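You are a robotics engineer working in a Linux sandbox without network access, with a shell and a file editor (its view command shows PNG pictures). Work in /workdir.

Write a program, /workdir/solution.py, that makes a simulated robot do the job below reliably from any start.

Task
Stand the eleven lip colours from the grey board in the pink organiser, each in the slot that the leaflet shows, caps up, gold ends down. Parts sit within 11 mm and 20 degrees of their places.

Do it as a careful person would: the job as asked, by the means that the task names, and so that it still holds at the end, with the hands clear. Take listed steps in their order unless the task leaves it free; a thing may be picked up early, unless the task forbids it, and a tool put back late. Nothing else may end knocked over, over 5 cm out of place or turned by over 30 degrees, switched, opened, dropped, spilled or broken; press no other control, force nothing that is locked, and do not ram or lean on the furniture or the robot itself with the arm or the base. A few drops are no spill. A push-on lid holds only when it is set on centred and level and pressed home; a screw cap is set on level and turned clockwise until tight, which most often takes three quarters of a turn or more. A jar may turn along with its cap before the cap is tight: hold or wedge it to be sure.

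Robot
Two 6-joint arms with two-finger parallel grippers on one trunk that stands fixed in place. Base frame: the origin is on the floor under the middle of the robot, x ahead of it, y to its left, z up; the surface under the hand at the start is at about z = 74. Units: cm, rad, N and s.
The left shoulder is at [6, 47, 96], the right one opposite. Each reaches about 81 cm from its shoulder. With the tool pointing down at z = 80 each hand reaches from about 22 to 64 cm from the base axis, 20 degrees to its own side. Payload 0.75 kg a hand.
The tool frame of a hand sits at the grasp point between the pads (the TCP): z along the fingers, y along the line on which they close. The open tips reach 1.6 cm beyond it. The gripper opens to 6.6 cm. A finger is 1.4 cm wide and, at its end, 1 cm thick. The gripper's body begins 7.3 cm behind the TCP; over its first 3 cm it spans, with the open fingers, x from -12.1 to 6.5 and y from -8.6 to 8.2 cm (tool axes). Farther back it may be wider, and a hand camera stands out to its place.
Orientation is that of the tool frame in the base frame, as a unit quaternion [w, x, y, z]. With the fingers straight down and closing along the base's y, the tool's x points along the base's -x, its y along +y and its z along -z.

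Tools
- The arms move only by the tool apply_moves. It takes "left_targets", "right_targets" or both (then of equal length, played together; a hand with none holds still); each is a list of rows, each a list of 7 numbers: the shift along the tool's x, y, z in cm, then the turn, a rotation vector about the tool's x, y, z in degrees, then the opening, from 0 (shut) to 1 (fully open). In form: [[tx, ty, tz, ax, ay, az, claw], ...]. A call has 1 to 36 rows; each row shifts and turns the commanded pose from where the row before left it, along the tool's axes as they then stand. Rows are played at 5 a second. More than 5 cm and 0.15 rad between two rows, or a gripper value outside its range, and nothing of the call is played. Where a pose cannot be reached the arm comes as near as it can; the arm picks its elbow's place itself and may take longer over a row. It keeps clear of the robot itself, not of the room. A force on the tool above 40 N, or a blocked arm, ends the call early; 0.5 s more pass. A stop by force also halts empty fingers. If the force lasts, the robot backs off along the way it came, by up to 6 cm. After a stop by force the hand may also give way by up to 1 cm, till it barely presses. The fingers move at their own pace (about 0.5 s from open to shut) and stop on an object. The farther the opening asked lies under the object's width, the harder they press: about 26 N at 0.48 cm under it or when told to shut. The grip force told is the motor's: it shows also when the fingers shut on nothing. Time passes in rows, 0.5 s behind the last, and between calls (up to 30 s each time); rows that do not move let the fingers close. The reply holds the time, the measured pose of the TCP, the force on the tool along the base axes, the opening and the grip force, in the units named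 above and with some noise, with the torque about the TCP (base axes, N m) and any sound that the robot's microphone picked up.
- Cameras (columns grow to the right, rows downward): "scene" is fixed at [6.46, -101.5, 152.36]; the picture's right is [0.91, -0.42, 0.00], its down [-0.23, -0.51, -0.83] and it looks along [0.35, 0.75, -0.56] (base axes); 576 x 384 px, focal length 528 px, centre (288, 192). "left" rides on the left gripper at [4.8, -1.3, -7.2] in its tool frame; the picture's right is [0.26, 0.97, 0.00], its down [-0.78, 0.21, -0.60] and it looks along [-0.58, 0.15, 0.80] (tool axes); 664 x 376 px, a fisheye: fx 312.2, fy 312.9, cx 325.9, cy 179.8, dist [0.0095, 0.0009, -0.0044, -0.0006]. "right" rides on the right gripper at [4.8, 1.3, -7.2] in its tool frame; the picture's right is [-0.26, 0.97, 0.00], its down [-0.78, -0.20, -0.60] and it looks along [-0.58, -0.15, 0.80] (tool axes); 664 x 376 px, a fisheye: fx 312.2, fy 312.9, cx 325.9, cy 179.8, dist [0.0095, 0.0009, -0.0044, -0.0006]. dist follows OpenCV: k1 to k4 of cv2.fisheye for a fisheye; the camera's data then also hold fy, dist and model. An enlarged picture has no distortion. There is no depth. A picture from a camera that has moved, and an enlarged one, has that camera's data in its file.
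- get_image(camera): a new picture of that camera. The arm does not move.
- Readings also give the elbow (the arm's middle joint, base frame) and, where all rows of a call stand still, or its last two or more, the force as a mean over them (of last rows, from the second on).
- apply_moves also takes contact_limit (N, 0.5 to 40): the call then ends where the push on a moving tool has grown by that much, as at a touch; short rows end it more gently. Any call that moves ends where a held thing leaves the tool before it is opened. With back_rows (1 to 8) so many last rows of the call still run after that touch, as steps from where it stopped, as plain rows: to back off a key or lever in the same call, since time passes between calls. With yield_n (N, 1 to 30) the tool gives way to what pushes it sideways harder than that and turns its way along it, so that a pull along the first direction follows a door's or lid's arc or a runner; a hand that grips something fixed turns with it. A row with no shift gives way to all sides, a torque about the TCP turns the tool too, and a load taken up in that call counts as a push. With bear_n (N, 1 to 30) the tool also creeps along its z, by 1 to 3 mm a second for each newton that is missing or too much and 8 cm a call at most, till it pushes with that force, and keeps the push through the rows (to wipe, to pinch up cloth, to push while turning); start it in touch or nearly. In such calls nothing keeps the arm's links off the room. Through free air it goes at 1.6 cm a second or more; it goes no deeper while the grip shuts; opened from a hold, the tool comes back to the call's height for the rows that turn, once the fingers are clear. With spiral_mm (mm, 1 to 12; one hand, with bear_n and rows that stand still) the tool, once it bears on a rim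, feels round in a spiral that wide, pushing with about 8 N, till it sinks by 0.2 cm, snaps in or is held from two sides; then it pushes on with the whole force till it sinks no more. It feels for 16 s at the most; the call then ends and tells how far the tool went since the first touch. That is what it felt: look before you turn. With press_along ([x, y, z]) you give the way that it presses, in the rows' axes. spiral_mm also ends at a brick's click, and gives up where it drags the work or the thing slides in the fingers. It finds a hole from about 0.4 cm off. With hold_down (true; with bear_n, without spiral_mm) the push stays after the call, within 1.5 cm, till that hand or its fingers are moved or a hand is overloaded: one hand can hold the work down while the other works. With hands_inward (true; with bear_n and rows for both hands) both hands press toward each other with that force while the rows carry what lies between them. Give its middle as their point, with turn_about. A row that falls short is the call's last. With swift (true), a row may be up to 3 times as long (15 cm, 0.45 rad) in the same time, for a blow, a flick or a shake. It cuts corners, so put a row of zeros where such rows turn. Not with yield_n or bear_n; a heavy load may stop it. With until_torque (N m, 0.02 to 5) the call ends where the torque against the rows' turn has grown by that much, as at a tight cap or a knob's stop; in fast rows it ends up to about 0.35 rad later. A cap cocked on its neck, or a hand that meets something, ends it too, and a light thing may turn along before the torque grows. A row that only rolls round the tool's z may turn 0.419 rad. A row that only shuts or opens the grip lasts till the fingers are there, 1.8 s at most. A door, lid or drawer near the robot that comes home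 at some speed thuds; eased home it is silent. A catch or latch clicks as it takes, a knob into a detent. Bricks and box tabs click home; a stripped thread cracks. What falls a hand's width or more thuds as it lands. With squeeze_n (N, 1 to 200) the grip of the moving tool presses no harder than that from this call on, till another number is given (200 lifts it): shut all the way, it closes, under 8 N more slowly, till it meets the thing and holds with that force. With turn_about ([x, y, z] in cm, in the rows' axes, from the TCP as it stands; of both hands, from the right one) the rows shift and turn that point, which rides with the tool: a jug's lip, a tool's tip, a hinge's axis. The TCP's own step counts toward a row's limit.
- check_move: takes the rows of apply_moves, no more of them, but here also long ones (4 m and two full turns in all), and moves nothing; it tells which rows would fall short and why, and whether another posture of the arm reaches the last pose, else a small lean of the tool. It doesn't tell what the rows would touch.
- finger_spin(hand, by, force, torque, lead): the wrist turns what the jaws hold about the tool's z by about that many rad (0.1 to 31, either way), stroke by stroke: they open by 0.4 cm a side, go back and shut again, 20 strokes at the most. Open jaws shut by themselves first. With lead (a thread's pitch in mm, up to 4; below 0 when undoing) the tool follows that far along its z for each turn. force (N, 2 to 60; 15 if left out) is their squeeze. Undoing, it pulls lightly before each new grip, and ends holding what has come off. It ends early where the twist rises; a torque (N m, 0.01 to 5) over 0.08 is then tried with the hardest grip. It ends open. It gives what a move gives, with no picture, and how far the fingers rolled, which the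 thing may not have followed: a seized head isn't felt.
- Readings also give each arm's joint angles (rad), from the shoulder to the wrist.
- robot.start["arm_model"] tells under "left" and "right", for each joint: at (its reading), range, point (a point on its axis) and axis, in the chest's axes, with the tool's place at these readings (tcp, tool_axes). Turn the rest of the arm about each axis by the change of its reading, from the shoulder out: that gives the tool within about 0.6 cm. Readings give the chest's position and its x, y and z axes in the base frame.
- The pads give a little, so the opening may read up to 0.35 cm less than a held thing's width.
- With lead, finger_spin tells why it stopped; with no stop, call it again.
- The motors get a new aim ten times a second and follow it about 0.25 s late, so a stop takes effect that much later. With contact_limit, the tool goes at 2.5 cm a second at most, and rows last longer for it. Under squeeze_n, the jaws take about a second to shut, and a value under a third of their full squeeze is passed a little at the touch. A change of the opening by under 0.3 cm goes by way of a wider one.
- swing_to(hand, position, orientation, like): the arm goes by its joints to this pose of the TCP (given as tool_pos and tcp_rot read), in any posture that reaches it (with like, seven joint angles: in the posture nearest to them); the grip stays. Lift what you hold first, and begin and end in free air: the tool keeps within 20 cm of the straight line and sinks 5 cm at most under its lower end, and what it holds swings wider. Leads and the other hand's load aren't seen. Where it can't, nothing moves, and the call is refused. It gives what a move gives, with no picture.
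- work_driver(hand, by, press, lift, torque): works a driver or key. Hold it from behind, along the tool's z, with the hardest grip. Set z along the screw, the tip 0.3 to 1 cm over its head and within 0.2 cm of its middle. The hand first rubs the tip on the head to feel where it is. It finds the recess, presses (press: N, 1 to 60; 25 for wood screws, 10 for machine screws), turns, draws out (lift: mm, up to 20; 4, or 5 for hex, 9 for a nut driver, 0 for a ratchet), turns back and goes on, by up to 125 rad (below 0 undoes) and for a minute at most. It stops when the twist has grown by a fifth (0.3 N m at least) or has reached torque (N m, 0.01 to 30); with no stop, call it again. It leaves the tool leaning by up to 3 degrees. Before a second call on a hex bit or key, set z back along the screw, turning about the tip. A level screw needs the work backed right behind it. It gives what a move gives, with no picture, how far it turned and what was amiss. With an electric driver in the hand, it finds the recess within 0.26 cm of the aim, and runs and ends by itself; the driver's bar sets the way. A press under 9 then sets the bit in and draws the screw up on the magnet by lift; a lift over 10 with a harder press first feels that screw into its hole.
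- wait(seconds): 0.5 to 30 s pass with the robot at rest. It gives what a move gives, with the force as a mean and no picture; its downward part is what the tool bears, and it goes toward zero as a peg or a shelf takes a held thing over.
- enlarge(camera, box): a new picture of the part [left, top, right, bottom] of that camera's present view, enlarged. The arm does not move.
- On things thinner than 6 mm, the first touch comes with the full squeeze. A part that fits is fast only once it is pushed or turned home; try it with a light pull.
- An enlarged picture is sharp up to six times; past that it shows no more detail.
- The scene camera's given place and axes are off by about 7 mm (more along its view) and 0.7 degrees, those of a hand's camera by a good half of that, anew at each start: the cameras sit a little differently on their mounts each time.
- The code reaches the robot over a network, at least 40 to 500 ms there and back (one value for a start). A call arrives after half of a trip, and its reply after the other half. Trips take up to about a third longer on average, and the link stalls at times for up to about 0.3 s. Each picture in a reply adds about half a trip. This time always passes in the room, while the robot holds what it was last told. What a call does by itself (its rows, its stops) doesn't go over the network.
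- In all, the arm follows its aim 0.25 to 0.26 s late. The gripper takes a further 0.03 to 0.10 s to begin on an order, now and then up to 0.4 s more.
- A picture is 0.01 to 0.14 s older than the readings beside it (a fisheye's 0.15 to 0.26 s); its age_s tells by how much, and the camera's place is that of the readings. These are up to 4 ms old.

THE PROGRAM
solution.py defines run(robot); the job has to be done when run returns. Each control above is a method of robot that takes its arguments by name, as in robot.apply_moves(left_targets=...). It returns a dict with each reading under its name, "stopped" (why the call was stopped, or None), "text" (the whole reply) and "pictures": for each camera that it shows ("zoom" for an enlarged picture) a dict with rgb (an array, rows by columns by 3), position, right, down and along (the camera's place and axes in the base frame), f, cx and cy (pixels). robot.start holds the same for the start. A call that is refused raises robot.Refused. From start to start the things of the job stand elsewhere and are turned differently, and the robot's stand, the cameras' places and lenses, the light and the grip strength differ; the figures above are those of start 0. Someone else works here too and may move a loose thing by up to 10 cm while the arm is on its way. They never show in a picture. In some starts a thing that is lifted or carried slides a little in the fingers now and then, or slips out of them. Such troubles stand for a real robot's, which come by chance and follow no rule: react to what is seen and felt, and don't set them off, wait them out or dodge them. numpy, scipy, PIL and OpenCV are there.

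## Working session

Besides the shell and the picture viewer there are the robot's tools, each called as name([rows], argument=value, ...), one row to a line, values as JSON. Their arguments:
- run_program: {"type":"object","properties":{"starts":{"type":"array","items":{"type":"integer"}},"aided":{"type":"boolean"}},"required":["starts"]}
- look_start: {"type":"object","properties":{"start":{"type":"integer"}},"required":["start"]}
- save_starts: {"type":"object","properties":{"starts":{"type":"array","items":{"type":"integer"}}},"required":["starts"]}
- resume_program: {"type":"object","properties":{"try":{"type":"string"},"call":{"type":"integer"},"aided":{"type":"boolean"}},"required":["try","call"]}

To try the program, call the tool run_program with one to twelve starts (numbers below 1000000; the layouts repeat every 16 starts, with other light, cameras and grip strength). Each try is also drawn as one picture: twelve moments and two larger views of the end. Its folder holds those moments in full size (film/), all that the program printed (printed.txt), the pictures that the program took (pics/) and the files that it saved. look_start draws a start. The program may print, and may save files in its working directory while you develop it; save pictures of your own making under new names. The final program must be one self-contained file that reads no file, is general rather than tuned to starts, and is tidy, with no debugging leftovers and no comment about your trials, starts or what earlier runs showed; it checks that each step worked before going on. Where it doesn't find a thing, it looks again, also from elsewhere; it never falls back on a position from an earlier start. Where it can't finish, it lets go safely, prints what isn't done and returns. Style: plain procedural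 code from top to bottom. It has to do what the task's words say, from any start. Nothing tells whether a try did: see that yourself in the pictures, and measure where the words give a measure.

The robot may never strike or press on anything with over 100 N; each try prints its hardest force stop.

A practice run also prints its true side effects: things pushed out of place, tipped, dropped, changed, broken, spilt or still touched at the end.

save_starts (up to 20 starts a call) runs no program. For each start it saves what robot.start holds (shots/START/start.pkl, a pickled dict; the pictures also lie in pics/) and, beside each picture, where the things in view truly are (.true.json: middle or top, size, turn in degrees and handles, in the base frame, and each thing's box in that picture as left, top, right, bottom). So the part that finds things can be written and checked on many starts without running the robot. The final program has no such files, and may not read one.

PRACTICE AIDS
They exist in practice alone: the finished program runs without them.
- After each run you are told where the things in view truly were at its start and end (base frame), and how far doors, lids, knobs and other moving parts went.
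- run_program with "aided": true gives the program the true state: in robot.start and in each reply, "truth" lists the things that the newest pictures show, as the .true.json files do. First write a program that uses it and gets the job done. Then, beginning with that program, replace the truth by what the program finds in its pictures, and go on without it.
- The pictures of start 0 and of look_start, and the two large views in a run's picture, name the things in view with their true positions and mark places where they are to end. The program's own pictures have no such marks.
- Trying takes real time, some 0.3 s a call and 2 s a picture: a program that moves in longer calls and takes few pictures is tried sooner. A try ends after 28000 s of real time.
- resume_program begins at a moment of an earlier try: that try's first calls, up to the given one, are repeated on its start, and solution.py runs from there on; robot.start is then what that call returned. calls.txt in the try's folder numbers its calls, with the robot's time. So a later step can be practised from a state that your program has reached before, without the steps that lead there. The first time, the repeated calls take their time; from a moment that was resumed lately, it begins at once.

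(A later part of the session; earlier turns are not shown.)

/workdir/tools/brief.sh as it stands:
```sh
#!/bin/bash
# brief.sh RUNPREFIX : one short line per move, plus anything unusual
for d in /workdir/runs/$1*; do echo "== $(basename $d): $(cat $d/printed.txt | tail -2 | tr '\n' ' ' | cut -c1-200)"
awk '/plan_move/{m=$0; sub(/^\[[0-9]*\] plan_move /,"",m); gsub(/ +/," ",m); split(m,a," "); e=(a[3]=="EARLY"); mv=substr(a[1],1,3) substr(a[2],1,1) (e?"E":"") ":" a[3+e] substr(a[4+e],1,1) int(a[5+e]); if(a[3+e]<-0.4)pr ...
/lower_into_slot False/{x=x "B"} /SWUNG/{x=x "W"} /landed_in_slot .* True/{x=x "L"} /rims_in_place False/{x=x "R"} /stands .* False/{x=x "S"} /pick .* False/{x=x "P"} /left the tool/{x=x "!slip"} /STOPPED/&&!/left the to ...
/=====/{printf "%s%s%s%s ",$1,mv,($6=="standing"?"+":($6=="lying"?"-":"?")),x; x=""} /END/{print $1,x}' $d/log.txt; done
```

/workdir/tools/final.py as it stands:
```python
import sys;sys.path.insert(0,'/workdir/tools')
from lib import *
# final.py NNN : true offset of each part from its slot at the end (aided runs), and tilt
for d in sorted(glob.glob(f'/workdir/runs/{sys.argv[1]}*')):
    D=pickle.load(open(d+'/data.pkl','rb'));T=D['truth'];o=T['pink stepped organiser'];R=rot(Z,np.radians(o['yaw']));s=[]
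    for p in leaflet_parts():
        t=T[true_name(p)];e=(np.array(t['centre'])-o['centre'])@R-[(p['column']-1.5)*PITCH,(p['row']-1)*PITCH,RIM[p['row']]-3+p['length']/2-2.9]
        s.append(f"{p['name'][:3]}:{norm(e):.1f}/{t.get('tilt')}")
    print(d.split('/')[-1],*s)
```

View /workdir/runs/024_start147/film.png

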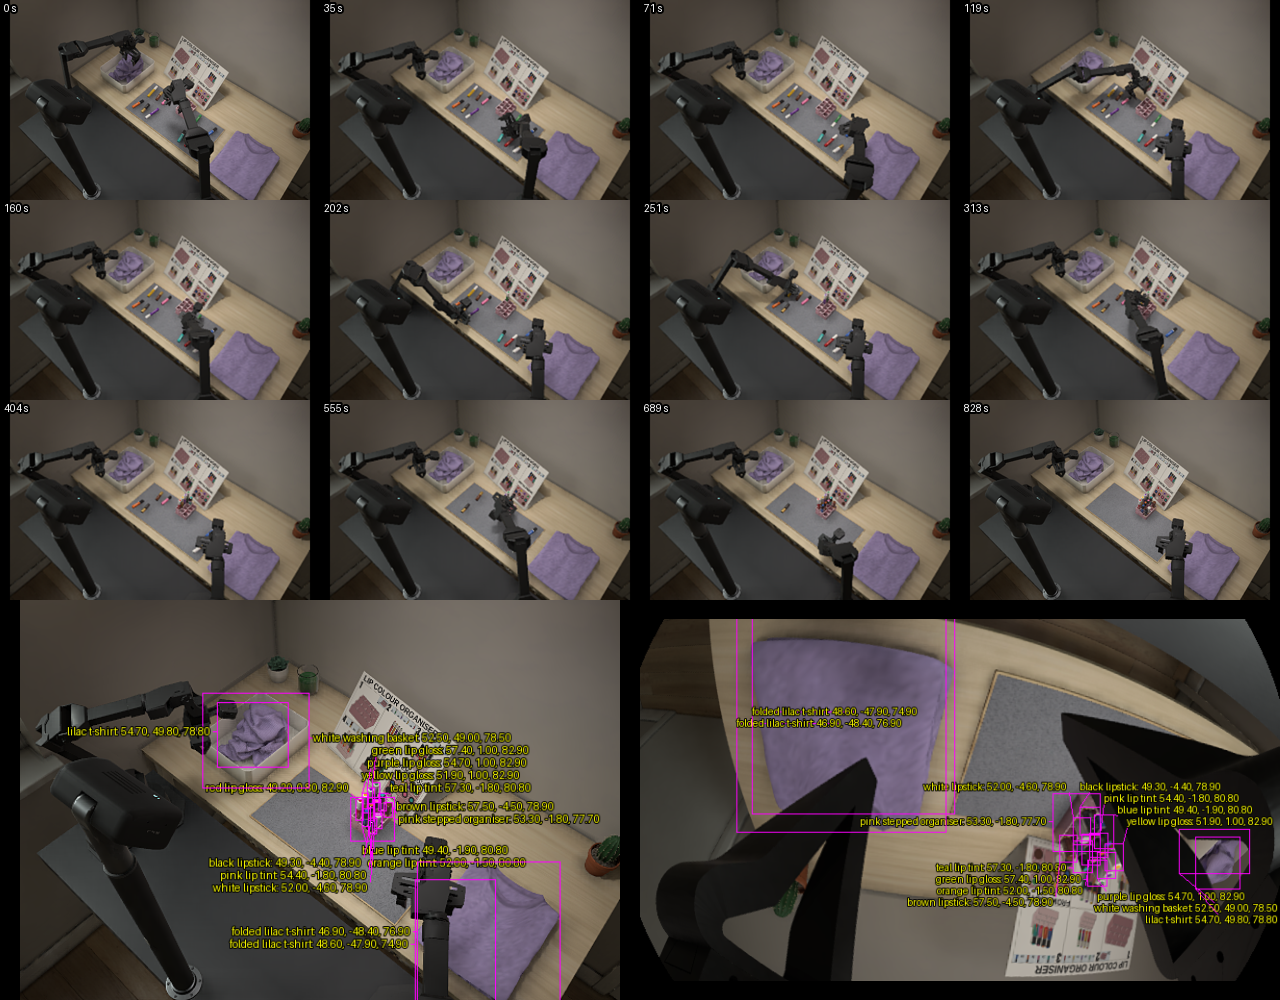

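run_program(starts=[160,161,162,163,164,165,166,167,168,169,170,171], aided=true)

```text
start 160: the program ran to its end; ended at 797 s after 396 calls; force stops 0; side effects: none; picture: runs/025_start160/film.png
truly, at the start (base frame, cm): pink stepped organiser middle [53.5, -7.5, 77.7], turned -164.0 degrees; red lip gloss middle [36.8, -26.1, 75.7], turned -98.0 degrees; yellow lip gloss middle [51.0, 15.3, 75.7], turned -85.0 degrees; purple lip gloss middle [37.1, 4.1, 75.7], turned 80.0 degrees; green lip gloss middle [50.2, -20.7, 75.7], turned 93.0 degrees; blue lip tint middle [49.3, -32.3, 75.7], turned -102.0 degrees; orange lip tint middle [37.0, 15.9, 75.7], turned -102.0 degrees; pink lip tint middle [51.1, 3.5, 75.7], turned -94.0 degrees; teal lip tint middle [35.8, -20.1, 75.7], turned -81.0 degrees; black lipstick middle [37.4, 9.9, 75.8], turned -87.0 degrees; white lipstick middle [35.0, -32.4, 75.8], turned 76.0 degrees; brown lipstick middle [50.6, 9.3, 75.8], turned 99.0 degrees; grey felt board middle [43.3, -8.3, 74.4], turned -92.0 degrees; lilac t-shirt middle [54.8, 39.8, 78.8]; white washing basket middle [52.5, 39.0, 78.5], turned 180.0 degrees
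truly, at the end (base frame, cm): pink stepped organiser middle [53.5, -7.5, 77.7], turned -164.0 degrees; red lip gloss middle [58.2, -9.1, 82.9], turned -96.0 degrees; yellow lip gloss middle [55.5, -9.6, 82.9], turned -102.0 degrees; purple lip gloss middle [52.9, -10.5, 82.9], turned -115.0 degrees; green lip gloss middle [50.2, -11.4, 82.9], turned -126.0 degrees; blue lip tint middle [57.3, -6.2, 80.8], turned -164.0 degrees; orange lip tint middle [54.9, -7.4, 80.8], turned -164.0 degrees; pink lip tint middle [52.2, -7.8, 80.8], turned -164.0 degrees; teal lip tint middle [49.7, -8.8, 80.8], turned -73.0 degrees; black lipstick middle [56.7, -3.9, 78.9], turned -164.0 degrees; white lipstick middle [54.1, -4.5, 78.9], turned -99.0 degrees; brown lipstick middle [48.8, -6.0, 78.9], turned -176.0 degrees; lilac t-shirt middle [54.8, 39.8, 78.8]; white washing basket middle [52.5, 39.0, 78.5], turned 180.0 degrees; folded lilac t-shirt middle [46.9, -58.4, 76.9], turned -89.0 degrees
All eleven lip colours stand in their slots.

start 161: the program ran to its end; ended at 837 s after 417 calls; force stops 0; side effects: none; picture: runs/025_start161/film.png
truly, at the start (base frame, cm): pink stepped organiser middle [32.2, -8.4, 77.7], turned 2.0 degrees; red lip gloss middle [36.8, -30.3, 75.7], turned -100.0 degrees; yellow lip gloss middle [53.0, 10.4, 75.7], turned -87.0 degrees; purple lip gloss middle [38.5, -0.1, 75.7], turned 78.0 degrees; green lip gloss middle [50.4, -25.5, 75.7], turned 91.0 degrees; blue lip tint middle [48.9, -37.0, 75.7], turned -104.0 degrees; orange lip tint middle [39.0, 11.7, 75.7], turned -104.0 degrees; pink lip tint middle [52.5, -1.4, 75.7], turned -96.0 degrees; teal lip tint middle [36.1, -24.2, 75.7], turned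 -83.0 degrees; black lipstick middle [39.2, 5.6, 75.8], turned -89.0 degrees; white lipstick middle [34.7, -36.5, 75.8], turned 74.0 degrees; brown lipstick middle [52.3, 4.4, 75.8], turned 97.0 degrees; grey felt board middle [44.2, -12.8, 74.4], turned -94.0 degrees; organiser leaflet middle [77.4, -19.9, 87.3], turned -87.0 degrees; lilac t-shirt middle [54.7, 34.8, 78.8]; white washing basket middle [52.5, 34.0, 78.5], turned -180.0 degrees
truly, at the end (base frame, cm): pink stepped organiser middle [32.2, -8.4, 77.7], turned 2.0 degrees; red lip gloss middle [27.7, -5.6, 82.9], turned 3.0 degrees; yellow lip gloss middle [30.6, -5.5, 82.9], turned 23.0 degrees; purple lip gloss middle [33.3, -5.5, 82.9], turned 31.0 degrees; green lip gloss middle [36.1, -5.5, 82.9], turned 40.0 degrees; blue lip tint middle [27.9, -8.3, 80.8], turned 1.0 degrees; orange lip tint middle [30.8, -8.3, 80.8], turned 9.0 degrees; pink lip tint middle [33.5, -8.1, 80.8], turned -4.0 degrees; teal lip tint middle [36.2, -8.2, 80.8], turned 1.0 degrees; black lipstick middle [28.1, -11.2, 78.9], turned -1.0 degrees; white lipstick middle [30.9, -11.1, 78.9], turned 39.0 degrees; brown lipstick middle [36.2, -10.9, 78.9], turned 2.0 degrees; lilac t-shirt middle [54.7, 34.8, 78.8]; white washing basket middle [52.5, 34.0, 78.5], turned -180.0 degrees
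All eleven lip colours stand in their slots.

start 162: the program ran to its end; ended at 945 s after 489 calls; force stops 0; side effects: none; picture: runs/025_start162/film.png
truly, at the start (base frame, cm): pink stepped organiser middle [44.4, -7.2, 77.7], turned -42.0 degrees; red lip gloss middle [43.0, -27.2, 75.7], turned -97.0 degrees; yellow lip gloss middle [56.7, 14.4, 75.7], turned -84.0 degrees; purple lip gloss middle [42.9, 3.0, 75.7], turned 81.0 degrees; green lip gloss middle [56.3, -21.6, 75.7], turned 94.0 degrees; blue lip tint middle [55.5, -33.2, 75.7], turned -101.0 degrees; orange lip tint middle [42.7, 14.8, 75.7], turned -101.0 degrees; pink lip tint middle [56.9, 2.6, 75.7], turned -93.0 degrees; teal lip tint middle [41.9, -21.2, 75.7], turned -80.0 degrees; black lipstick middle [43.2, 8.8, 75.8], turned -86.0 degrees; white lipstick middle [41.3, -33.5, 75.8], turned 77.0 degrees; brown lipstick middle [56.4, 8.4, 75.8], turned 100.0 degrees; grey felt board middle [49.3, -9.3, 74.4], turned -91.0 degrees; lilac t-shirt middle [59.8, 39.8, 78.8]; white washing basket middle [57.5, 39.0, 78.5], turned 180.0 degrees
truly, at the end (base frame, cm): pink stepped organiser middle [44.4, -7.2, 77.7], turned -42.0 degrees; red lip gloss middle [43.1, -2.3, 82.9], turned -71.0 degrees; yellow lip gloss middle [45.3, -4.3, 82.9], turned -72.0 degrees; purple lip gloss middle [51.5, -1.4, 75.7], turned 81.0 degrees; green lip gloss middle [48.9, -8.0, 82.9], turned -19.0 degrees; blue lip tint middle [41.4, -4.5, 80.8], turned -130.0 degrees; orange lip tint middle [43.5, -6.1, 80.8], turned -132.0 degrees; pink lip tint middle [45.4, -8.1, 80.8], turned -35.0 degrees; teal lip tint middle [47.3, -9.9, 80.8], turned 41.0 degrees;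 black lipstick middle [39.5, -6.5, 78.9], turned -72.0 degrees; white lipstick middle [41.4, -8.3, 78.9], turned -4.0 degrees; brown lipstick middle [45.5, -11.8, 78.9], turned -9.0 degrees
Not in the organiser: purple gloss

start 163: the program ran to its end; ended at 880 s after 434 calls; force stops 0; side effects: none; picture: runs/025_start163/film.png
truly, at the start (base frame, cm): pink stepped organiser middle [53.2, -1.9, 77.7], turned 1.0 degrees; red lip gloss middle [38.0, -17.5, 75.7], turned -96.0 degrees; yellow lip gloss middle [50.8, 24.4, 75.7], turned -83.0 degrees; purple lip gloss middle [37.3, 12.7, 75.7], turned 82.0 degrees; green lip gloss middle [51.2, -11.6, 75.7], turned 95.0 degrees; blue lip tint middle [50.7, -23.2, 75.7], turned -100.0 degrees; orange lip tint middle [36.8, 24.5, 75.7], turned -100.0 degrees; pink lip tint middle [51.3, 12.6, 75.7], turned -92.0 degrees; teal lip tint middle [36.8, -11.5, 75.7], turned -79.0 degrees; black lipstick middle [37.4, 18.5, 75.8], turned -85.0 degrees; white lipstick middle [36.5, -23.8, 75.8], turned 78.0 degrees; brown lipstick middle [50.6, 18.4, 75.8], turned 101.0 degrees; grey felt board middle [43.9, 0.5, 74.4], turned -90.0 degrees; lilac t-shirt middle [54.8, 49.8, 78.8]; white washing basket middle [52.5, 49.0, 78.5], turned 180.0 degrees; organiser leaflet middle [74.9, 8.4, 87.3], turned -101.0 degrees
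truly, at the end (base frame, cm): pink stepped organiser middle [52.9, -1.1, 77.7], turned -6.0 degrees; red lip gloss middle [49.2, 1.8, 82.9], turned -73.0 degrees; yellow lip gloss middle [52.1, 1.8, 82.9], turned -108.0 degrees; purple lip gloss middle [54.8, 1.5, 82.9], turned -107.0 degrees; green lip gloss middle [57.2, 1.1, 82.9], turned -25.0 degrees; blue lip tint middle [48.8, -0.9, 80.8], turned -96.0 degrees; orange lip tint middle [51.5, -1.1, 80.8], turned -6.0 degrees; pink lip tint middle [54.3, -1.2, 80.8], turned -11.0 degrees; teal lip tint middle [57.0, -1.6, 80.8], turned -12.0 degrees; black lipstick middle [48.7, -3.5, 78.9], turned -78.0 degrees; white lipstick middle [51.3, -3.7, 78.9], turned -6.0 degrees; brown lipstick middle [56.7, -4.3, 78.9], turned -18.0 degrees; folded lilac t-shirt middle [46.9, -48.4, 76.9], turned -89.0 degrees; folded lilac t-shirt middle [48.6, -47.9, 74.9], turned -91.0 degrees; white washing basket middle [52.5, 49.0, 78.5], turned 180.0 degrees; lilac t-shirt middle [54.8, 49.8, 78.8]
All eleven lip colours stand in their slots.

start 164: the program ran to its end; ended at 1055 s after 501 calls; force stops 0; side effects: none; picture: runs/025_start164/film.png
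truly, at the start (base frame, cm): pink stepped organiser middle [41.8, -0.5, 77.7], turned 133.0 degrees; red lip gloss middle [42.7, -21.1, 75.7], turned -98.0 degrees; yellow lip gloss middle [57.4, 20.1, 75.7], turned -85.0 degrees; purple lip gloss middle [43.3, 9.1, 75.7], turned 80.0 degrees; green lip gloss middle [56.1, -15.9, 75.7], turned 93.0 degrees; blue lip tint middle [55.0, -27.4, 75.7], turned -102.0 degrees; orange lip tint middle [43.4, 20.9, 75.7], turned -102.0 degrees; pink lip tint middle [57.3, 8.3, 75.7], turned -94.0 degrees; teal lip tint middle [41.7, -15.1, 75.7], turned -81.0 degrees; black lipstick middle [43.8, 14.9, 75.8], turned -87.0 degrees; white lipstick middle [40.8, -27.3, 75.8], turned 76.0 degrees; brown lipstick middle [57.0, 14.1, 75.8], turned 99.0 degrees; grey felt board middle [49.4, -3.4, 74.4], turned -92.0 degrees; white washing basket middle [57.5, 44.0, 78.5], turned 180.0 degrees; lilac t-shirt middle [59.8, 44.8, 78.8]
truly, at the end (base frame, cm): pink stepped organiser middle [41.8, -0.5, 77.7], turned 133.0 degrees; red lip gloss middle [42.8, -5.3, 82.9], turned 35.0 degrees; yellow lip gloss middle [40.8, -3.5, 82.9], turned -107.0 degrees; purple lip gloss middle [38.9, -1.4, 82.9], turned 175.0 degrees; green lip gloss middle [37.2, 0.5, 82.9], turned -97.0 degrees; blue lip tint middle [44.4, -3.7, 80.8], turned -146.0 degrees; orange lip tint middle [42.5, -1.6, 80.8], turned -145.0 degrees; pink lip tint middle [40.7, 0.5, 80.8], turned 139.0 degrees; teal lip tint middle [38.9, 2.4, 80.8], turned 131.0 degrees; black lipstick middle [46.6, -1.7, 78.9], turned 164.0 degrees; white lipstick middle [44.7, 0.3, 78.9], turned -174.0 degrees; brown lipstick middle [40.9, 4.2, 78.9], turned 145.0 degrees
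All eleven lip colours stand in their slots.

start 165: the program ran to its end; ended at 1004 s after 489 calls; force stops 0; side effects: none; picture: runs/025_start165/film.png
truly, at the start (base frame, cm): pink stepped organiser middle [41.9, -1.2, 77.7], turned 32.0 degrees; red lip gloss middle [48.1, -20.2, 75.7], turned -94.0 degrees; yellow lip gloss middle [59.5, 22.1, 75.7], turned -81.0 degrees; purple lip gloss middle [46.4, 10.0, 75.7], turned 84.0 degrees; green lip gloss middle [61.1, -13.9, 75.7], turned 97.0 degrees; blue lip tint middle [60.9, -25.5, 75.7], turned -98.0 degrees; orange lip tint middle [45.5, 21.8, 75.7], turned -98.0 degrees; pink lip tint middle [60.4, 10.3, 75.7], turned -90.0 degrees; teal lip tint middle [46.7, -14.2, 75.7], turned -77.0 degrees; black lipstick middle [46.4, 15.8, 75.8], turned -83.0 degrees; white lipstick middle [46.8, -26.5, 75.8], turned 80.0 degrees; brown lipstick middle [59.6, 16.1, 75.8], turned 103.0 degrees; grey felt board middle [53.4, -2.0, 74.4], turned -88.0 degrees; white washing basket middle [62.5, 44.0, 78.5], turned -180.0 degrees; lilac t-shirt middle [64.7, 44.8, 78.8]
truly, at the end (base frame, cm): pink stepped organiser middle [41.9, -1.2, 77.7], turned 32.0 degrees; red lip gloss middle [36.9, -1.0, 82.9], turned -9.0 degrees; yellow lip gloss middle [39.5, 0.4, 82.9], turned -8.0 degrees; purple lip gloss middle [41.7, 1.8, 82.9], turned -75.0 degrees; green lip gloss middle [43.8, 3.2, 82.9], turned 19.0 degrees; blue lip tint middle [38.5, -3.2, 80.8], turned -59.0 degrees; orange lip tint middle [40.7, -1.9, 80.8], turned 33.0 degrees; pink lip tint middle [42.9, -0.4, 80.8], turned 37.0 degrees; teal lip tint middle [45.3, 1.0, 80.8], turned 31.0 degrees; black lipstick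 middle [39.8, -5.7, 78.9], turned -9.0 degrees; white lipstick middle [42.2, -4.3, 78.9], turned 30.0 degrees; brown lipstick middle [46.7, -1.4, 78.9], turned 21.0 degrees
All eleven lip colours stand in their slots.

start 166: the program ran to its end; ended at 855 s after 420 calls; force stops 0; side effects: none; picture: runs/025_start166/film.png
truly, at the start (base frame, cm): pink stepped organiser middle [46.3, -10.7, 77.7], turned -150.0 degrees; red lip gloss middle [37.1, -31.0, 75.7], turned -93.0 degrees; yellow lip gloss middle [48.0, 11.3, 75.7], turned -80.0 degrees; purple lip gloss middle [35.0, -0.9, 75.7], turned 85.0 degrees; green lip gloss middle [50.0, -24.6, 75.7], turned 98.0 degrees; blue lip tint middle [49.9, -36.2, 75.7], turned -97.0 degrees; orange lip tint middle [34.0, 10.9, 75.7], turned -97.0 degrees; pink lip tint middle [49.0, -0.4, 75.7], turned -89.0 degrees; teal lip tint middle [35.6, -25.1, 75.7], turned -76.0 degrees; black lipstick middle [34.9, 4.9, 75.8], turned -82.0 degrees; white lipstick middle [35.8, -37.4, 75.8], turned 81.0 degrees; brown lipstick middle [48.1, 5.3, 75.8], turned 104.0 degrees; grey felt board middle [42.2, -12.8, 74.4], turned -87.0 degrees; lilac t-shirt middle [54.8, 34.8, 78.8]; white washing basket middle [52.5, 34.0, 78.5], turned 180.0 degrees
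truly, at the end (base frame, cm): pink stepped organiser middle [46.3, -10.6, 77.7], turned -150.0 degrees; red lip gloss middle [51.3, -10.7, 82.9], turned -117.0 degrees; yellow lip gloss middle [48.9, -12.0, 82.9], turned -105.0 degrees; purple lip gloss middle [46.8, -13.5, 82.9], turned -112.0 degrees; green lip gloss middle [44.3, -14.9, 82.9], turned -110.0 degrees; blue lip tint middle [49.9, -8.6, 80.8], turned -160.0 degrees; orange lip tint middle [47.6, -10.1, 80.8], turned -156.0 degrees; pink lip tint middle [45.1, -11.3, 80.8], turned -156.0 degrees; teal lip tint middle [42.9, -12.4, 80.8], turned -153.0 degrees; black lipstick middle [48.5, -6.3, 78.9], turned -169.0 degrees; white lipstick middle [46.2, -7.7, 78.9], turned -111.0 degrees; brown lipstick middle [41.4, -10.3, 78.9], turned -137.0 degrees; lilac t-shirt middle [54.8, 34.8, 78.8]; white washing basket middle [52.5, 34.0, 78.5], turned 180.0 degrees
All eleven lip colours stand in their slots.

start 167: the program ran to its end; ended at 1086 s after 479 calls; force stops 0; side effects: none; picture: runs/025_start167/film.png
truly, at the start (base frame, cm): pink stepped organiser middle [48.5, -3.7, 77.7], turned -15.0 degrees; red lip gloss middle [45.5, -19.0, 75.7], turned -97.0 degrees; yellow lip gloss middle [59.1, 22.6, 75.7], turned -84.0 degrees; purple lip gloss middle [45.4, 11.2, 75.7], turned 81.0 degrees; green lip gloss middle [58.8, -13.4, 75.7], turned 94.0 degrees; blue lip tint middle [58.0, -25.0, 75.7], turned -101.0 degrees; orange lip tint middle [45.1, 23.0, 75.7], turned -101.0 degrees; pink lip tint middle [59.3, 10.8, 75.7], turned -93.0 degrees; teal lip tint middle [44.4, -13.0, 75.7], turned -80.0 degrees; black lipstick middle [45.6, 17.0, 75.8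], turned -86.0 degrees; white lipstick middle [43.8, -25.3, 75.8], turned 77.0 degrees; brown lipstick middle [58.8, 16.6, 75.8], turned 100.0 degrees; grey felt board middle [51.8, -1.1, 74.4], turned -91.0 degrees
truly, at the end (base frame, cm): pink stepped organiser middle [48.6, -3.6, 77.7], turned -14.0 degrees; red lip gloss middle [45.2, 0.2, 82.9], turned -61.0 degrees; yellow lip gloss middle [48.1, -0.6, 82.9], turned -75.0 degrees; purple lip gloss middle [50.5, -1.3, 82.9], turned 15.0 degrees; green lip gloss middle [52.8, -2.0, 82.9], turned -15.0 degrees; blue lip tint middle [44.7, -2.5, 80.8], turned -107.0 degrees; orange lip tint middle [47.2, -3.3, 80.8], turned -13.0 degrees; pink lip tint middle [49.9, -3.8, 80.8], turned -22.0 degrees; teal lip tint middle [52.3, -4.6, 80.8], turned -10.0 degrees; black lipstick middle [43.9, -5.0, 78.9], turned -103.0 degrees; white lipstick middle [46.6, -5.9, 78.9], turned 21.0 degrees; brown lipstick middle [51.8, -7.3, 78.9], turned -6.0 degrees
All eleven lip colours stand in their slots.

start 168: the program ran to its end; ended at 771 s after 398 calls; force stops 0; side effects: none; picture: runs/025_start168/film.png
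truly, at the start (base frame, cm): pink stepped organiser middle [55.3, -12.6, 77.7], turned -4.0 degrees; red lip gloss middle [36.7, -30.2, 75.7], turned -99.0 degrees; yellow lip gloss middle [51.6, 11.0, 75.7], turned -86.0 degrees; purple lip gloss middle [37.5, 0.0, 75.7], turned 79.0 degrees; green lip gloss middle [50.2, -25.0, 75.7], turned 92.0 degrees; blue lip tint middle [49.1, -36.5, 75.7], turned -103.0 degrees; orange lip tint middle [37.6, 11.8, 75.7], turned -103.0 degrees; pink lip tint middle [51.4, -0.8, 75.7], turned -95.0 degrees; teal lip tint middle [35.8, -24.1, 75.7], turned -82.0 degrees; black lipstick middle [37.9, 5.8, 75.8], turned -88.0 degrees; white lipstick middle [34.9, -36.4, 75.8], turned 75.0 degrees; brown lipstick middle [51.1, 5.0, 75.8], turned 98.0 degrees; grey felt board middle [43.5, -12.5, 74.4], turned -93.0 degrees; organiser leaflet middle [74.5, -22.2, 87.3], turned -89.0 degrees; lilac t-shirt middle [54.8, 34.8, 78.8]; white washing basket middle [52.5, 34.0, 78.5], turned 180.0 degrees
truly, at the end (base frame, cm): pink stepped organiser middle [55.3, -12.6, 77.7], turned -4.0 degrees; red lip gloss middle [51.7, -9.5, 82.9], turned -83.0 degrees; yellow lip gloss middle [54.2, -9.7, 82.9], turned -22.0 degrees; purple lip gloss middle [57.1, -9.8, 82.9], turned -87.0 degrees; green lip gloss middle [59.6, -10.2, 82.9], turned -6.0 degrees; blue lip tint middle [51.4, -12.4, 80.8], turned -94.0 degrees; orange lip tint middle [54.0, -12.4, 80.8], turned -6.0 degrees; pink lip tint middle [56.8, -12.5, 80.8], turned -4.0 degrees; teal lip tint middle [59.5, -12.7, 80.8], turned -3.0 degrees; black lipstick middle [51.2, -14.8, 78.9], turned -45.0 degrees; white lipstick middle [53.8, -15.2, 78.9], turned -4.0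 degrees; brown lipstick middle [59.3, -15.4, 78.9], turned -3.0 degrees; lilac t-shirt middle [54.8, 34.8, 78.8]; white washing basket middle [52.5, 34.0, 78.5], turned 180.0 degrees
All eleven lip colours stand in their slots.

start 169: the program ran to its end; ended at 795 s after 413 calls; force stops 0; side effects: none; picture: runs/025_start169/film.png
truly, at the start (base frame, cm): pink stepped organiser middle [39.6, -12.3, 77.7], turned -24.0 degrees; red lip gloss middle [36.6, -32.3, 75.7], turned -99.0 degrees; yellow lip gloss middle [51.7, 8.8, 75.7], turned -86.0 degrees; purple lip gloss middle [37.5, -2.2, 75.7], turned 79.0 degrees; green lip gloss middle [50.1, -27.2, 75.7], turned 92.0 degrees; blue lip tint middle [48.9, -38.8, 75.7], turned -103.0 degrees; orange lip tint middle [37.7, 9.7, 75.7], turned -103.0 degrees; pink lip tint middle [51.5, -3.0, 75.7], turned -95.0 degrees; teal lip tint middle [35.7, -26.3, 75.7], turned -82.0 degrees; black lipstick middle [38.0, 3.6, 75.8], turned -88.0 degrees; white lipstick middle [34.7, -38.6, 75.8], turned 75.0 degrees; brown lipstick middle [51.2, 2.8, 75.8], turned 98.0 degrees; grey felt board middle [43.5, -14.7, 74.4], turned -93.0 degrees; white washing basket middle [52.5, 34.0, 78.5], turned 180.0 degrees; lilac t-shirt middle [54.8, 34.8, 78.8]; organiser leaflet middle [77.4, -21.0, 87.3], turned -97.0 degrees
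truly, at the end (base frame, cm): pink stepped organiser middle [39.6, -12.3, 77.7], turned -24.0 degrees; red lip gloss middle [36.9, -8.0, 82.9], turned -14.0 degrees; yellow lip gloss middle [39.5, -9.2, 82.9], turned -114.0 degrees; purple lip gloss middle [41.8, -10.3, 82.9], turned 15.0 degrees; green lip gloss middle [44.4, -11.3, 82.9], turned 16.0 degrees; blue lip tint middle [35.9, -10.7, 80.8], turned -26.0 degrees; orange lip tint middle [38.4, -11.6, 80.8], turned -31.0 degrees; pink lip tint middle [40.7, -12.8, 80.8], turned -17.0 degrees; teal lip tint middle [43.4, -13.8, 80.8], turned 67.0 degrees; black lipstick middle [34.7, -13.1, 78.9], turned -15.0 degrees; white lipstick middle [37.3, -14.2, 78.9], turned 15.0 degrees; brown lipstick middle [42.2, -16.4, 78.9], turned -25.0 degrees; lilac t-shirt middle [54.8, 34.8, 78.8]; white washing basket middle [52.5, 34.0, 78.5], turned 180.0 degrees; grey felt board middle [43.5, -14.7, 74.4], turned -93.0 degrees
All eleven lip colours stand in their slots.

start 170: the program ran to its end; ended at 890 s after 452 calls; force stops 0; side effects: none; picture: runs/025_start170/film.png
truly, at the start (base frame, cm): pink stepped organiser middle [46.8, -9.8, 77.7], turned 87.0 degrees; red lip gloss middle [40.1, -26.9, 75.7], turned -95.0 degrees; yellow lip gloss middle [52.7, 15.0, 75.7], turned -82.0 degrees; purple lip gloss middle [39.2, 3.3, 75.7], turned 83.0 degrees; green lip gloss middle [53.2, -21.0, 75.7], turned 96.0 degrees; blue lip tint middle [52.7, -32.6, 75.7], turned -99.0 degrees; orange lip tint middle [38.7, 15.1, 75.7], turned -99.0 degrees; pink lip tint middle [53.2, 3.2, 75.7], turned -91.0 degrees; teal lip tint middle [38.8, -20.9, 75.7], turned -78.0 degrees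; black lipstick middle [39.3, 9.1, 75.8], turned -84.0 degrees; white lipstick middle [38.5, -33.2, 75.8], turned 79.0 degrees; brown lipstick middle [52.5, 9.0, 75.8], turned 102.0 degrees; lilac t-shirt middle [59.8, 39.8, 78.8]; white washing basket middle [57.5, 39.0, 78.5], turned 180.0 degrees; grey felt board middle [45.9, -8.9, 74.4], turned -89.0 degrees
truly, at the end (base frame, cm): pink stepped organiser middle [46.9, -9.8, 77.7], turned 86.0 degrees; red lip gloss middle [43.9, -13.7, 82.9], turned 36.0 degrees; yellow lip gloss middle [44.1, -11.0, 82.9], turned 41.0 degrees; purple lip gloss middle [44.4, -8.3, 82.9], turned 25.0 degrees; green lip gloss middle [44.5, -5.6, 82.9], turned 23.0 degrees; blue lip tint middle [46.5, -13.8, 80.8], turned -4.0 degrees; orange lip tint middle [46.6, -11.1, 80.8], turned -4.0 degrees; pink lip tint middle [46.8, -8.2, 80.8], turned 1.0 degrees; teal lip tint middle [47.0, -5.8, 80.8], turned 177.0 degrees; black lipstick middle [49.2, -14.1, 78.9], turned 22.0 degrees; white lipstick middle [49.4, -11.3, 78.9], turned 22.0 degrees; brown lipstick middle [49.7, -6.0, 78.9], turned -176.0 degrees
All eleven lip colours stand in their slots.

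start 171: the program ran to its end; ended at 1016 s after 468 calls; force stops 0; side effects: none; picture: runs/025_start171/film.png
truly, at the start (base frame, cm): pink stepped organiser middle [40.7, 2.3, 77.7], turned -175.0 degrees; red lip gloss middle [46.4, -16.1, 75.7], turned -98.0 degrees; yellow lip gloss middle [61.0, 25.1, 75.7], turned -85.0 degrees; purple lip gloss middle [47.0, 14.1, 75.7], turned 80.0 degrees; green lip gloss middle [59.8, -10.9, 75.7], turned 93.0 degrees; blue lip tint middle [58.8, -22.4, 75.7], turned -102.0 degrees; orange lip tint middle [47.0, 25.9, 75.7], turned -102.0 degrees; pink lip tint middle [61.0, 13.3, 75.7], turned -94.0 degrees; teal lip tint middle [45.5, -10.1, 75.7], turned -81.0 degrees; black lipstick middle [47.4, 19.8, 75.8], turned -87.0 degrees; white lipstick middle [44.6, -22.4, 75.8], turned 76.0 degrees; brown lipstick middle [60.6, 19.1, 75.8], turned 99.0 degrees; grey felt board middle [53.1, 1.6, 74.4], turned -92.0 degrees; lilac t-shirt middle [64.8, 49.8, 78.8]; white washing basket middle [62.5, 49.0, 78.5], turned 180.0 degrees
truly, at the end (base frame, cm): pink stepped organiser middle [40.7, 2.3, 77.7], turned -174.0 degrees; red lip gloss middle [45.2, 0.1, 82.9], turned -97.0 degrees; yellow lip gloss middle [42.5, -0.2, 82.9], turned -95.0 degrees; purple lip gloss middle [39.7, -0.6, 82.9], turned -125.0 degrees; green lip gloss middle [36.8, -0.6, 82.9], turned 116.0 degrees; blue lip tint middle [44.5, 3.0, 80.8], turned -177.0 degrees; orange lip tint middle [42.1, 2.3, 80.8], turned -174.0 degrees; pink lip tint middle [39.2, 2.1, 80.8], turned -175.0 degrees; teal lip tint middle [36.6, 1.6, 80.8], turned -84.0 degrees; black lipstick middle [44.4, 5.3, 78.9], turned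 146.0 degrees; white lipstick middle [41.8, 5.3, 78.9], turned -173.0 degrees; brown lipstick middle [36.3, 4.6, 78.9], turned -168.0 degrees
All eleven lip colours stand in their slots.
```

```bash
cd /workdir; tools/brief.sh 025; python tools/final.py 025; grep -n -i "purple" runs/025_start162/log.txt | cut -c1-200 | head -60
```

```text
== 025_start160: All eleven lip colours stand in their slots. 
[79]redg:0.97r55+ [94]yelg:0.81l60- [117]yelg:0.97r55+ [140]purg:0.97r55+ [165]greg:0.93r65+ [179]blut:0.81r90- [205]blut:0.93l65+ [233]orat:0.49l55+ [248]pint:0.67l75- [273]pint:0.77l55+ [298]teat:0.73r55+ [322]blal:0.77l65+ [350]whil:0.74r55+ [375]brol:0.98l55+ [396] S
== 025_start161: All eleven lip colours stand in their slots. 
[77]redg:0.98r55+ [92]yelg:0.69l60- [116]yelg:0.98r55+ [130]purg:0.78r90- [155]purg:0.98r55+ [177]greg:0.92r75+ [203]teat:0.97r65+ [218]pint:0.57l45- [245]pint:0.66r45+ [261]orat:0.53l60- [287]orat:0.71r55+ [311]blut:0.72r55+ [327]blal:0.9l90- [353]blal:0.99r55+ [377]whil:0.82r65+ [402]brol:0.95r45+ [417] 
== 025_start162: Not in the organiser: purple gloss 
[78]greg:0.96r65+ [81]purg:0.97r55?P purg:-1.24l45(giveup) [113]yelg:0.52l90-/ [139]yelg:0.98r55+ [164]redg:0.98r55+ [178]blut:0.65r90- [204]blut:0.72r55+ [219]orat:0.34l75- [246]orat:0.41l45+ [261]pint:0.12l45- [277]pint:0.39r120- [303]pint:0.53r55+ [331]teat:0.6r65+ [346]blal:0.89l90- [371]blal:0.98r55+ [398]whil:0.97r55+ [413]brol:0.8l45- [438]brol:0.94r45+ purg:-1.25l45(giveup) purg:-1.25l45(giveup) [489] ^
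== 025_start163: All eleven lip colours stand in their slots. 
[77]greg:0.97r65+ [101]purg:0.95l55+ [115]yelg:0.82l60- [138]yelg:0.95l55+ [161]redg:0.96r55+ [188]teat:0.86r65+ [203]pint:0.54l90- [231]pint:0.61r45+ [246]orat:0.56l120- [270]orat:0.65r45+ [294]blut:0.67r75+ [309]brol:0.89l90- [334]brol:0.98r55+ [357]whil:0.99r55+ [372]blal:0.67l90- [396]blal:0.73r55+ [434] SS^
== 025_start164: All eleven lip colours stand in their slots. 
[77]redg:0.94r65+ [92]yelg:0.63l60- [103]yelg:0.94r55?!slip [131]yelg:0.94r55+/ [154]purg:0.98l55+ [180]greg:0.94r55+ [189]blut:0.1r60?!slipP [206]blut:0.1r60-/ [233]blut:0.18l45+ [275]orat:0.06l65+^ [289]pint:0.38l60- [315]pint:0.59l55+ [331]teat:0.44r120- [358]teat:0.53l45+ [373]blal:0.9l90- [400]blal:0.98l55+ [415]whil:0.56r90- [432]whil:0.67r45- [459]whil:0.88l45+ [485]brol:0.98l55+ [501] 
== 025_start165: All eleven lip colours stand in their slots. 
[80]greg:0.98r55+ [107]purg:0.95l55+ [121]yelg:0.75l60- [147]yelg:0.93r45+ [175]redg:0.92r75+ [190]teat:0.8r90- [216]teat:0.88r55+ [231]pint:0.65l45- [258]pint:0.74r55+ [273]orat:0.41l90- [288]orat:0.56l105- [313]orat:0.7r45+ [328]blut:0.64r90- [353]blut:0.72r65+ [372]brol:0.63l75-// [386]brol:0.74l60- [410]brol:0.94r45+ [433]whil:0.99r55+ [449]blal:0.79l45- [474]blal:0.91r45+ [489] 
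== 025_start166: All eleven lip colours stand in their slots. 
[56]redg:0.95r65?P [85]redg:0.94r65+/// [101]yelg:0.78l120- [125]yelg:0.97r55+ [149]purg:0.97r55+ [172]greg:0.92r75+ [187]teat:0.86r90- [211]teat:0.94r45+ [225]pint:0.32r75- [253]pint:0.41l45+ [278]orat:0.57l65+ [293]blut:0.52r90- [317]blut:0.59l45+ [342]blal:0.96l65+ [357]whil:0.89r90- [382]whil:0.97r55+ [405]brol:0.98r55+ [420] 
== 025_start167: All eleven lip colours stand in their slots. 
[74]greg:0.99r55+ [78]purg:0.96l55?P [119]purg:0.97r55+//U// [134]yelg:0.8l75- [158]yelg:0.97r55+ [189]redg:0.92r75+R [203]teat:0.9r90- [227]teat:0.99r55+ [242]pint:0.51l75- [246]pint:0.62r45-P [261]pint:0.49l45- [286]pint:0.64r45+ [301]orat:0.58l120- [327]orat:0.71r45+ [344]blut:0.66r90- [368]blut:0.74r55+ [394]blal:0.68l65+ [421]whil:0.97r55+ [437]brol:0.82l75- [464]brol:0.92r45+ [479] 
== 025_start168: All eleven lip colours stand in their slots. 
[80]greg:0.93r75+/ [105]purg:0.96r55+ [120]yelg:0.84l75- [143]yelg:0.96r55+ [169]redg:0.96r55+ [193]teat:0.95r65+ [208]pint:0.63l45- [232]pint:0.73r45+ [247]orat:0.66l120- [272]orat:0.77r55+ [298]blut:0.72r65+ [321]brol:0.8r55+ [344]whil:0.91r65+ [359]blal:0.69l90- [383]blal:0.76r55+ [398] 
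== 025_start169: All eleven lip colours stand in their slots. 
[79]redg:0.97r65+ [94]yelg:0.36l75- [117]yelg:0.63l75+ [141]purg:0.97r55+ [163]greg:0.92r75+ [187]blut:0.89r65+ [203]orat:0.48l60- [227]orat:0.62r55+ [241]pint:0.35r75- [267]pint:0.77r55+ [292]teat:0.75r55+ [307]blal:0.9l90- [334]blal:0.98r55+ [348]whil:0.89r90- [372]whil:0.97r55+ [398]brol:0.99r55+ [413] 
== 025_start170: All eleven lip colours stand in their slots. 
[68]pintE:0.24l105- [93]greg:0.95r65+ [118]purg:0.97r55+ [133]yelg:0.71l90- [157]yelg:0.96r55+ [183]redg:0.97r55+ [199]teat:0.54r90- [224]teat:0.7l65+ [250]pint:0.34r55+ [279]orat:0.37l60-^ [303]orat:0.46r55+ [340]blut:0.68r75+^ [367]brol:0.34l65+ [393]whil:0.74r55+ [408]blal:0.67l90- [432]blal:0.74r55+ [452] S
== 025_start171: All eleven lip colours stand in their slots. 
[75]redg:0.9r75+ [91]yelg:0.79l120- [114]yelg:0.96r55+ [137]purg:0.95l65+ [141]greg:0.96r55?P greg:-1.08l60(giveup) [169]greg:0.17l45-/U/ [192]greg:0.97l55+ [207]blut:0.78r60- [234]blut:0.95l45+ [248]orat:0.36l105- [272]orat:0.44l45+ [286]pint:0.58l60- [312]pint:0.73l55+ [328]teat:0.46r45- [356]teat:0.68r75+ [380]brol:0.99l55+ [395]whil:0.75r60- [420]whil:0.95l45+ [447]blal:0.76l65+ [468] S
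025_start160 red:0.1/0 yel:0.1/0 pur:0.1/0 gre:0.2/0 blu:0.2/0 ora:0.3/0 pin:0.1/0 tea:0.2/0 bla:0.1/0 whi:0.1/0 bro:0.1/0
025_start161 red:0.4/0 yel:0.3/0 pur:0.2/0 gre:0.1/0 blu:0.3/0 ora:0.2/0 pin:0.3/0 tea:0.1/0 bla:0.2/0 whi:0.1/0 bro:0.2/0
025_start162 red:0.2/0 yel:0.1/0 pur:9.6/90 gre:0.3/0 blu:0.0/0 ora:0.2/0 pin:0.0/0 tea:0.1/0 bla:0.1/0 whi:0.2/0 bro:0.2/0
025_start163 red:0.2/0 yel:0.3/0 pur:0.3/0 gre:0.1/0 blu:0.2/0 ora:0.2/0 pin:0.1/0 tea:0.1/0 bla:0.2/0 whi:0.1/0 bro:0.1/0
025_start164 red:0.2/0 yel:0.2/0 pur:0.0/0 gre:0.2/0 blu:0.3/0 ora:0.2/0 pin:0.2/0 tea:0.2/0 bla:0.1/0 whi:0.1/0 bro:0.2/0
025_start165 red:0.1/0 yel:0.2/0 pur:0.1/0 gre:0.1/0 blu:0.2/0 ora:0.1/0 pin:0.2/0 tea:0.1/0 bla:0.1/0 whi:0.1/0 bro:0.1/0
025_start166 red:0.3/0 yel:0.3/0 pur:0.3/0 gre:0.2/0 blu:0.1/0 ora:0.2/0 pin:0.0/0 tea:0.2/0 bla:0.1/0 whi:0.1/0 bro:0.1/0
025_start167 red:0.2/0 yel:0.2/0 pur:0.1/0 gre:0.4/0 blu:0.1/0 ora:0.1/0 pin:0.1/0 tea:0.2/0 bla:0.3/0 whi:0.1/0 bro:0.1/0
025_start168 red:0.3/0 yel:0.1/0 pur:0.3/0 gre:0.1/0 blu:0.2/0 ora:0.1/0 pin:0.2/0 tea:0.2/0 bla:0.3/0 whi:0.1/0 bro:0.2/0
025_start169 red:0.2/0 yel:0.1/0 pur:0.2/0 gre:0.2/0 blu:0.0/0 ora:0.2/0 pin:0.1/0 tea:0.2/0 bla:0.1/0 whi:0.1/0 bro:0.1/0
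025_start170 red:0.1/0 yel:0.0/0 pur:0.1/0 gre:0.0/0 blu:0.1/0 ora:0.2/0 pin:0.3/0 tea:0.2/0 bla:0.1/0 whi:0.1/0 bro:0.2/0
025_start171 red:0.2/0 yel:0.2/0 pur:0.1/0 gre:0.3/0 blu:0.4/0 ora:0.2/0 pin:0.2/0 tea:0.3/0 bla:0.1/0 whi:0.2/0 bro:0.1/0
24:[52] fit_rod purple gloss lying 0.49 top [ 0.15 -0.   -0.14] foot [ 0.22 -0.   -0.14] T [-0.04  0.16 -0.  ] 0.3s
71:[78] plan_move purple gloss  0.97 right 55.0 None 0.1s
73:[81] fit_rod purple gloss lying 0.11 top [-0.92  0.14  0.1 ] foot [-1.18  0.26  0.1 ] T [-8.55  5.65  0.2 ] 0.5s
74:[81] pick purple gloss False lost 0.5s
75:[81] make_move ===== purple gloss lost 0.5s
76:[84] match_propped purple gloss 0.1 0.7s
77:[84] match_upright purple gloss 0.09 [ 63.74 -13.25  74.76] 0.2s
79:[84] scan lost: ['purple gloss'] doubtful 0 1.0s
81:[88] match_propped purple gloss 0.1 0.6s
82:[88] match_upright purple gloss 0.09 [ 40.01 -32.04  74.76] 0.1s
84:[88] scan lost: ['purple gloss'] doubtful 0 1.0s
85:[91] match_propped purple gloss 0.18 0.6s
86:[91] match_upright purple gloss 0.08 [42.2  -9.57 74.76] 0.1s
88:[91] scan lost: ['purple gloss'] doubtful 0 1.0s
89:[93] match_propped purple gloss 0.06 0.6s
90:[93] match_upright purple gloss 0.09 [62.89  6.87 74.76] 0.1s
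92:[93] scan lost: ['purple gloss'] doubtful 0 1.0s
93:[96] match_propped purple gloss 0.1 0.6s
94:[96] match_upright purple gloss 0.09 [ 50.27 -28.32  74.76] 0.1s
96:[96] scan lost: ['purple gloss'] doubtful 0 0.9s
97:[98] match_propped purple gloss 0.48 0.6s
98:[98] match_upright purple gloss 0.24 [51.34 -1.33 74.76] 0.1s
99:[98] fit_rod purple gloss lying 0.63 top [ 0.21  0.   -0.13] foot [ 0.39  0.   -0.13] T [-0.02  0.03  0.  ] 0.3s
100:[98] fit_rod purple gloss lying-propped 0.64 top [-0.92 -0.27 -1.11] foot [ 0.54 -0.22 -1.  ] T [-0.    0.02  0.01] 0.4s
103:[98] plan_move purple gloss  -1.24 left 45.0 [ 43.75   4.6  180.  ] 1.0s
104:[98] plan_push purple gloss None 4.7s
454:[464] plan_move purple gloss  -1.25 left 45.0 [ 53.67   0.43 105.  ] 4.7s
455:[464] plan_push purple gloss None 7.8s
477:[476] plan_move purple gloss  -1.25 left 45.0 [ 53.67   0.43 105.  ] 3.5s
478:[476] plan_push purple gloss None 5.3s
```

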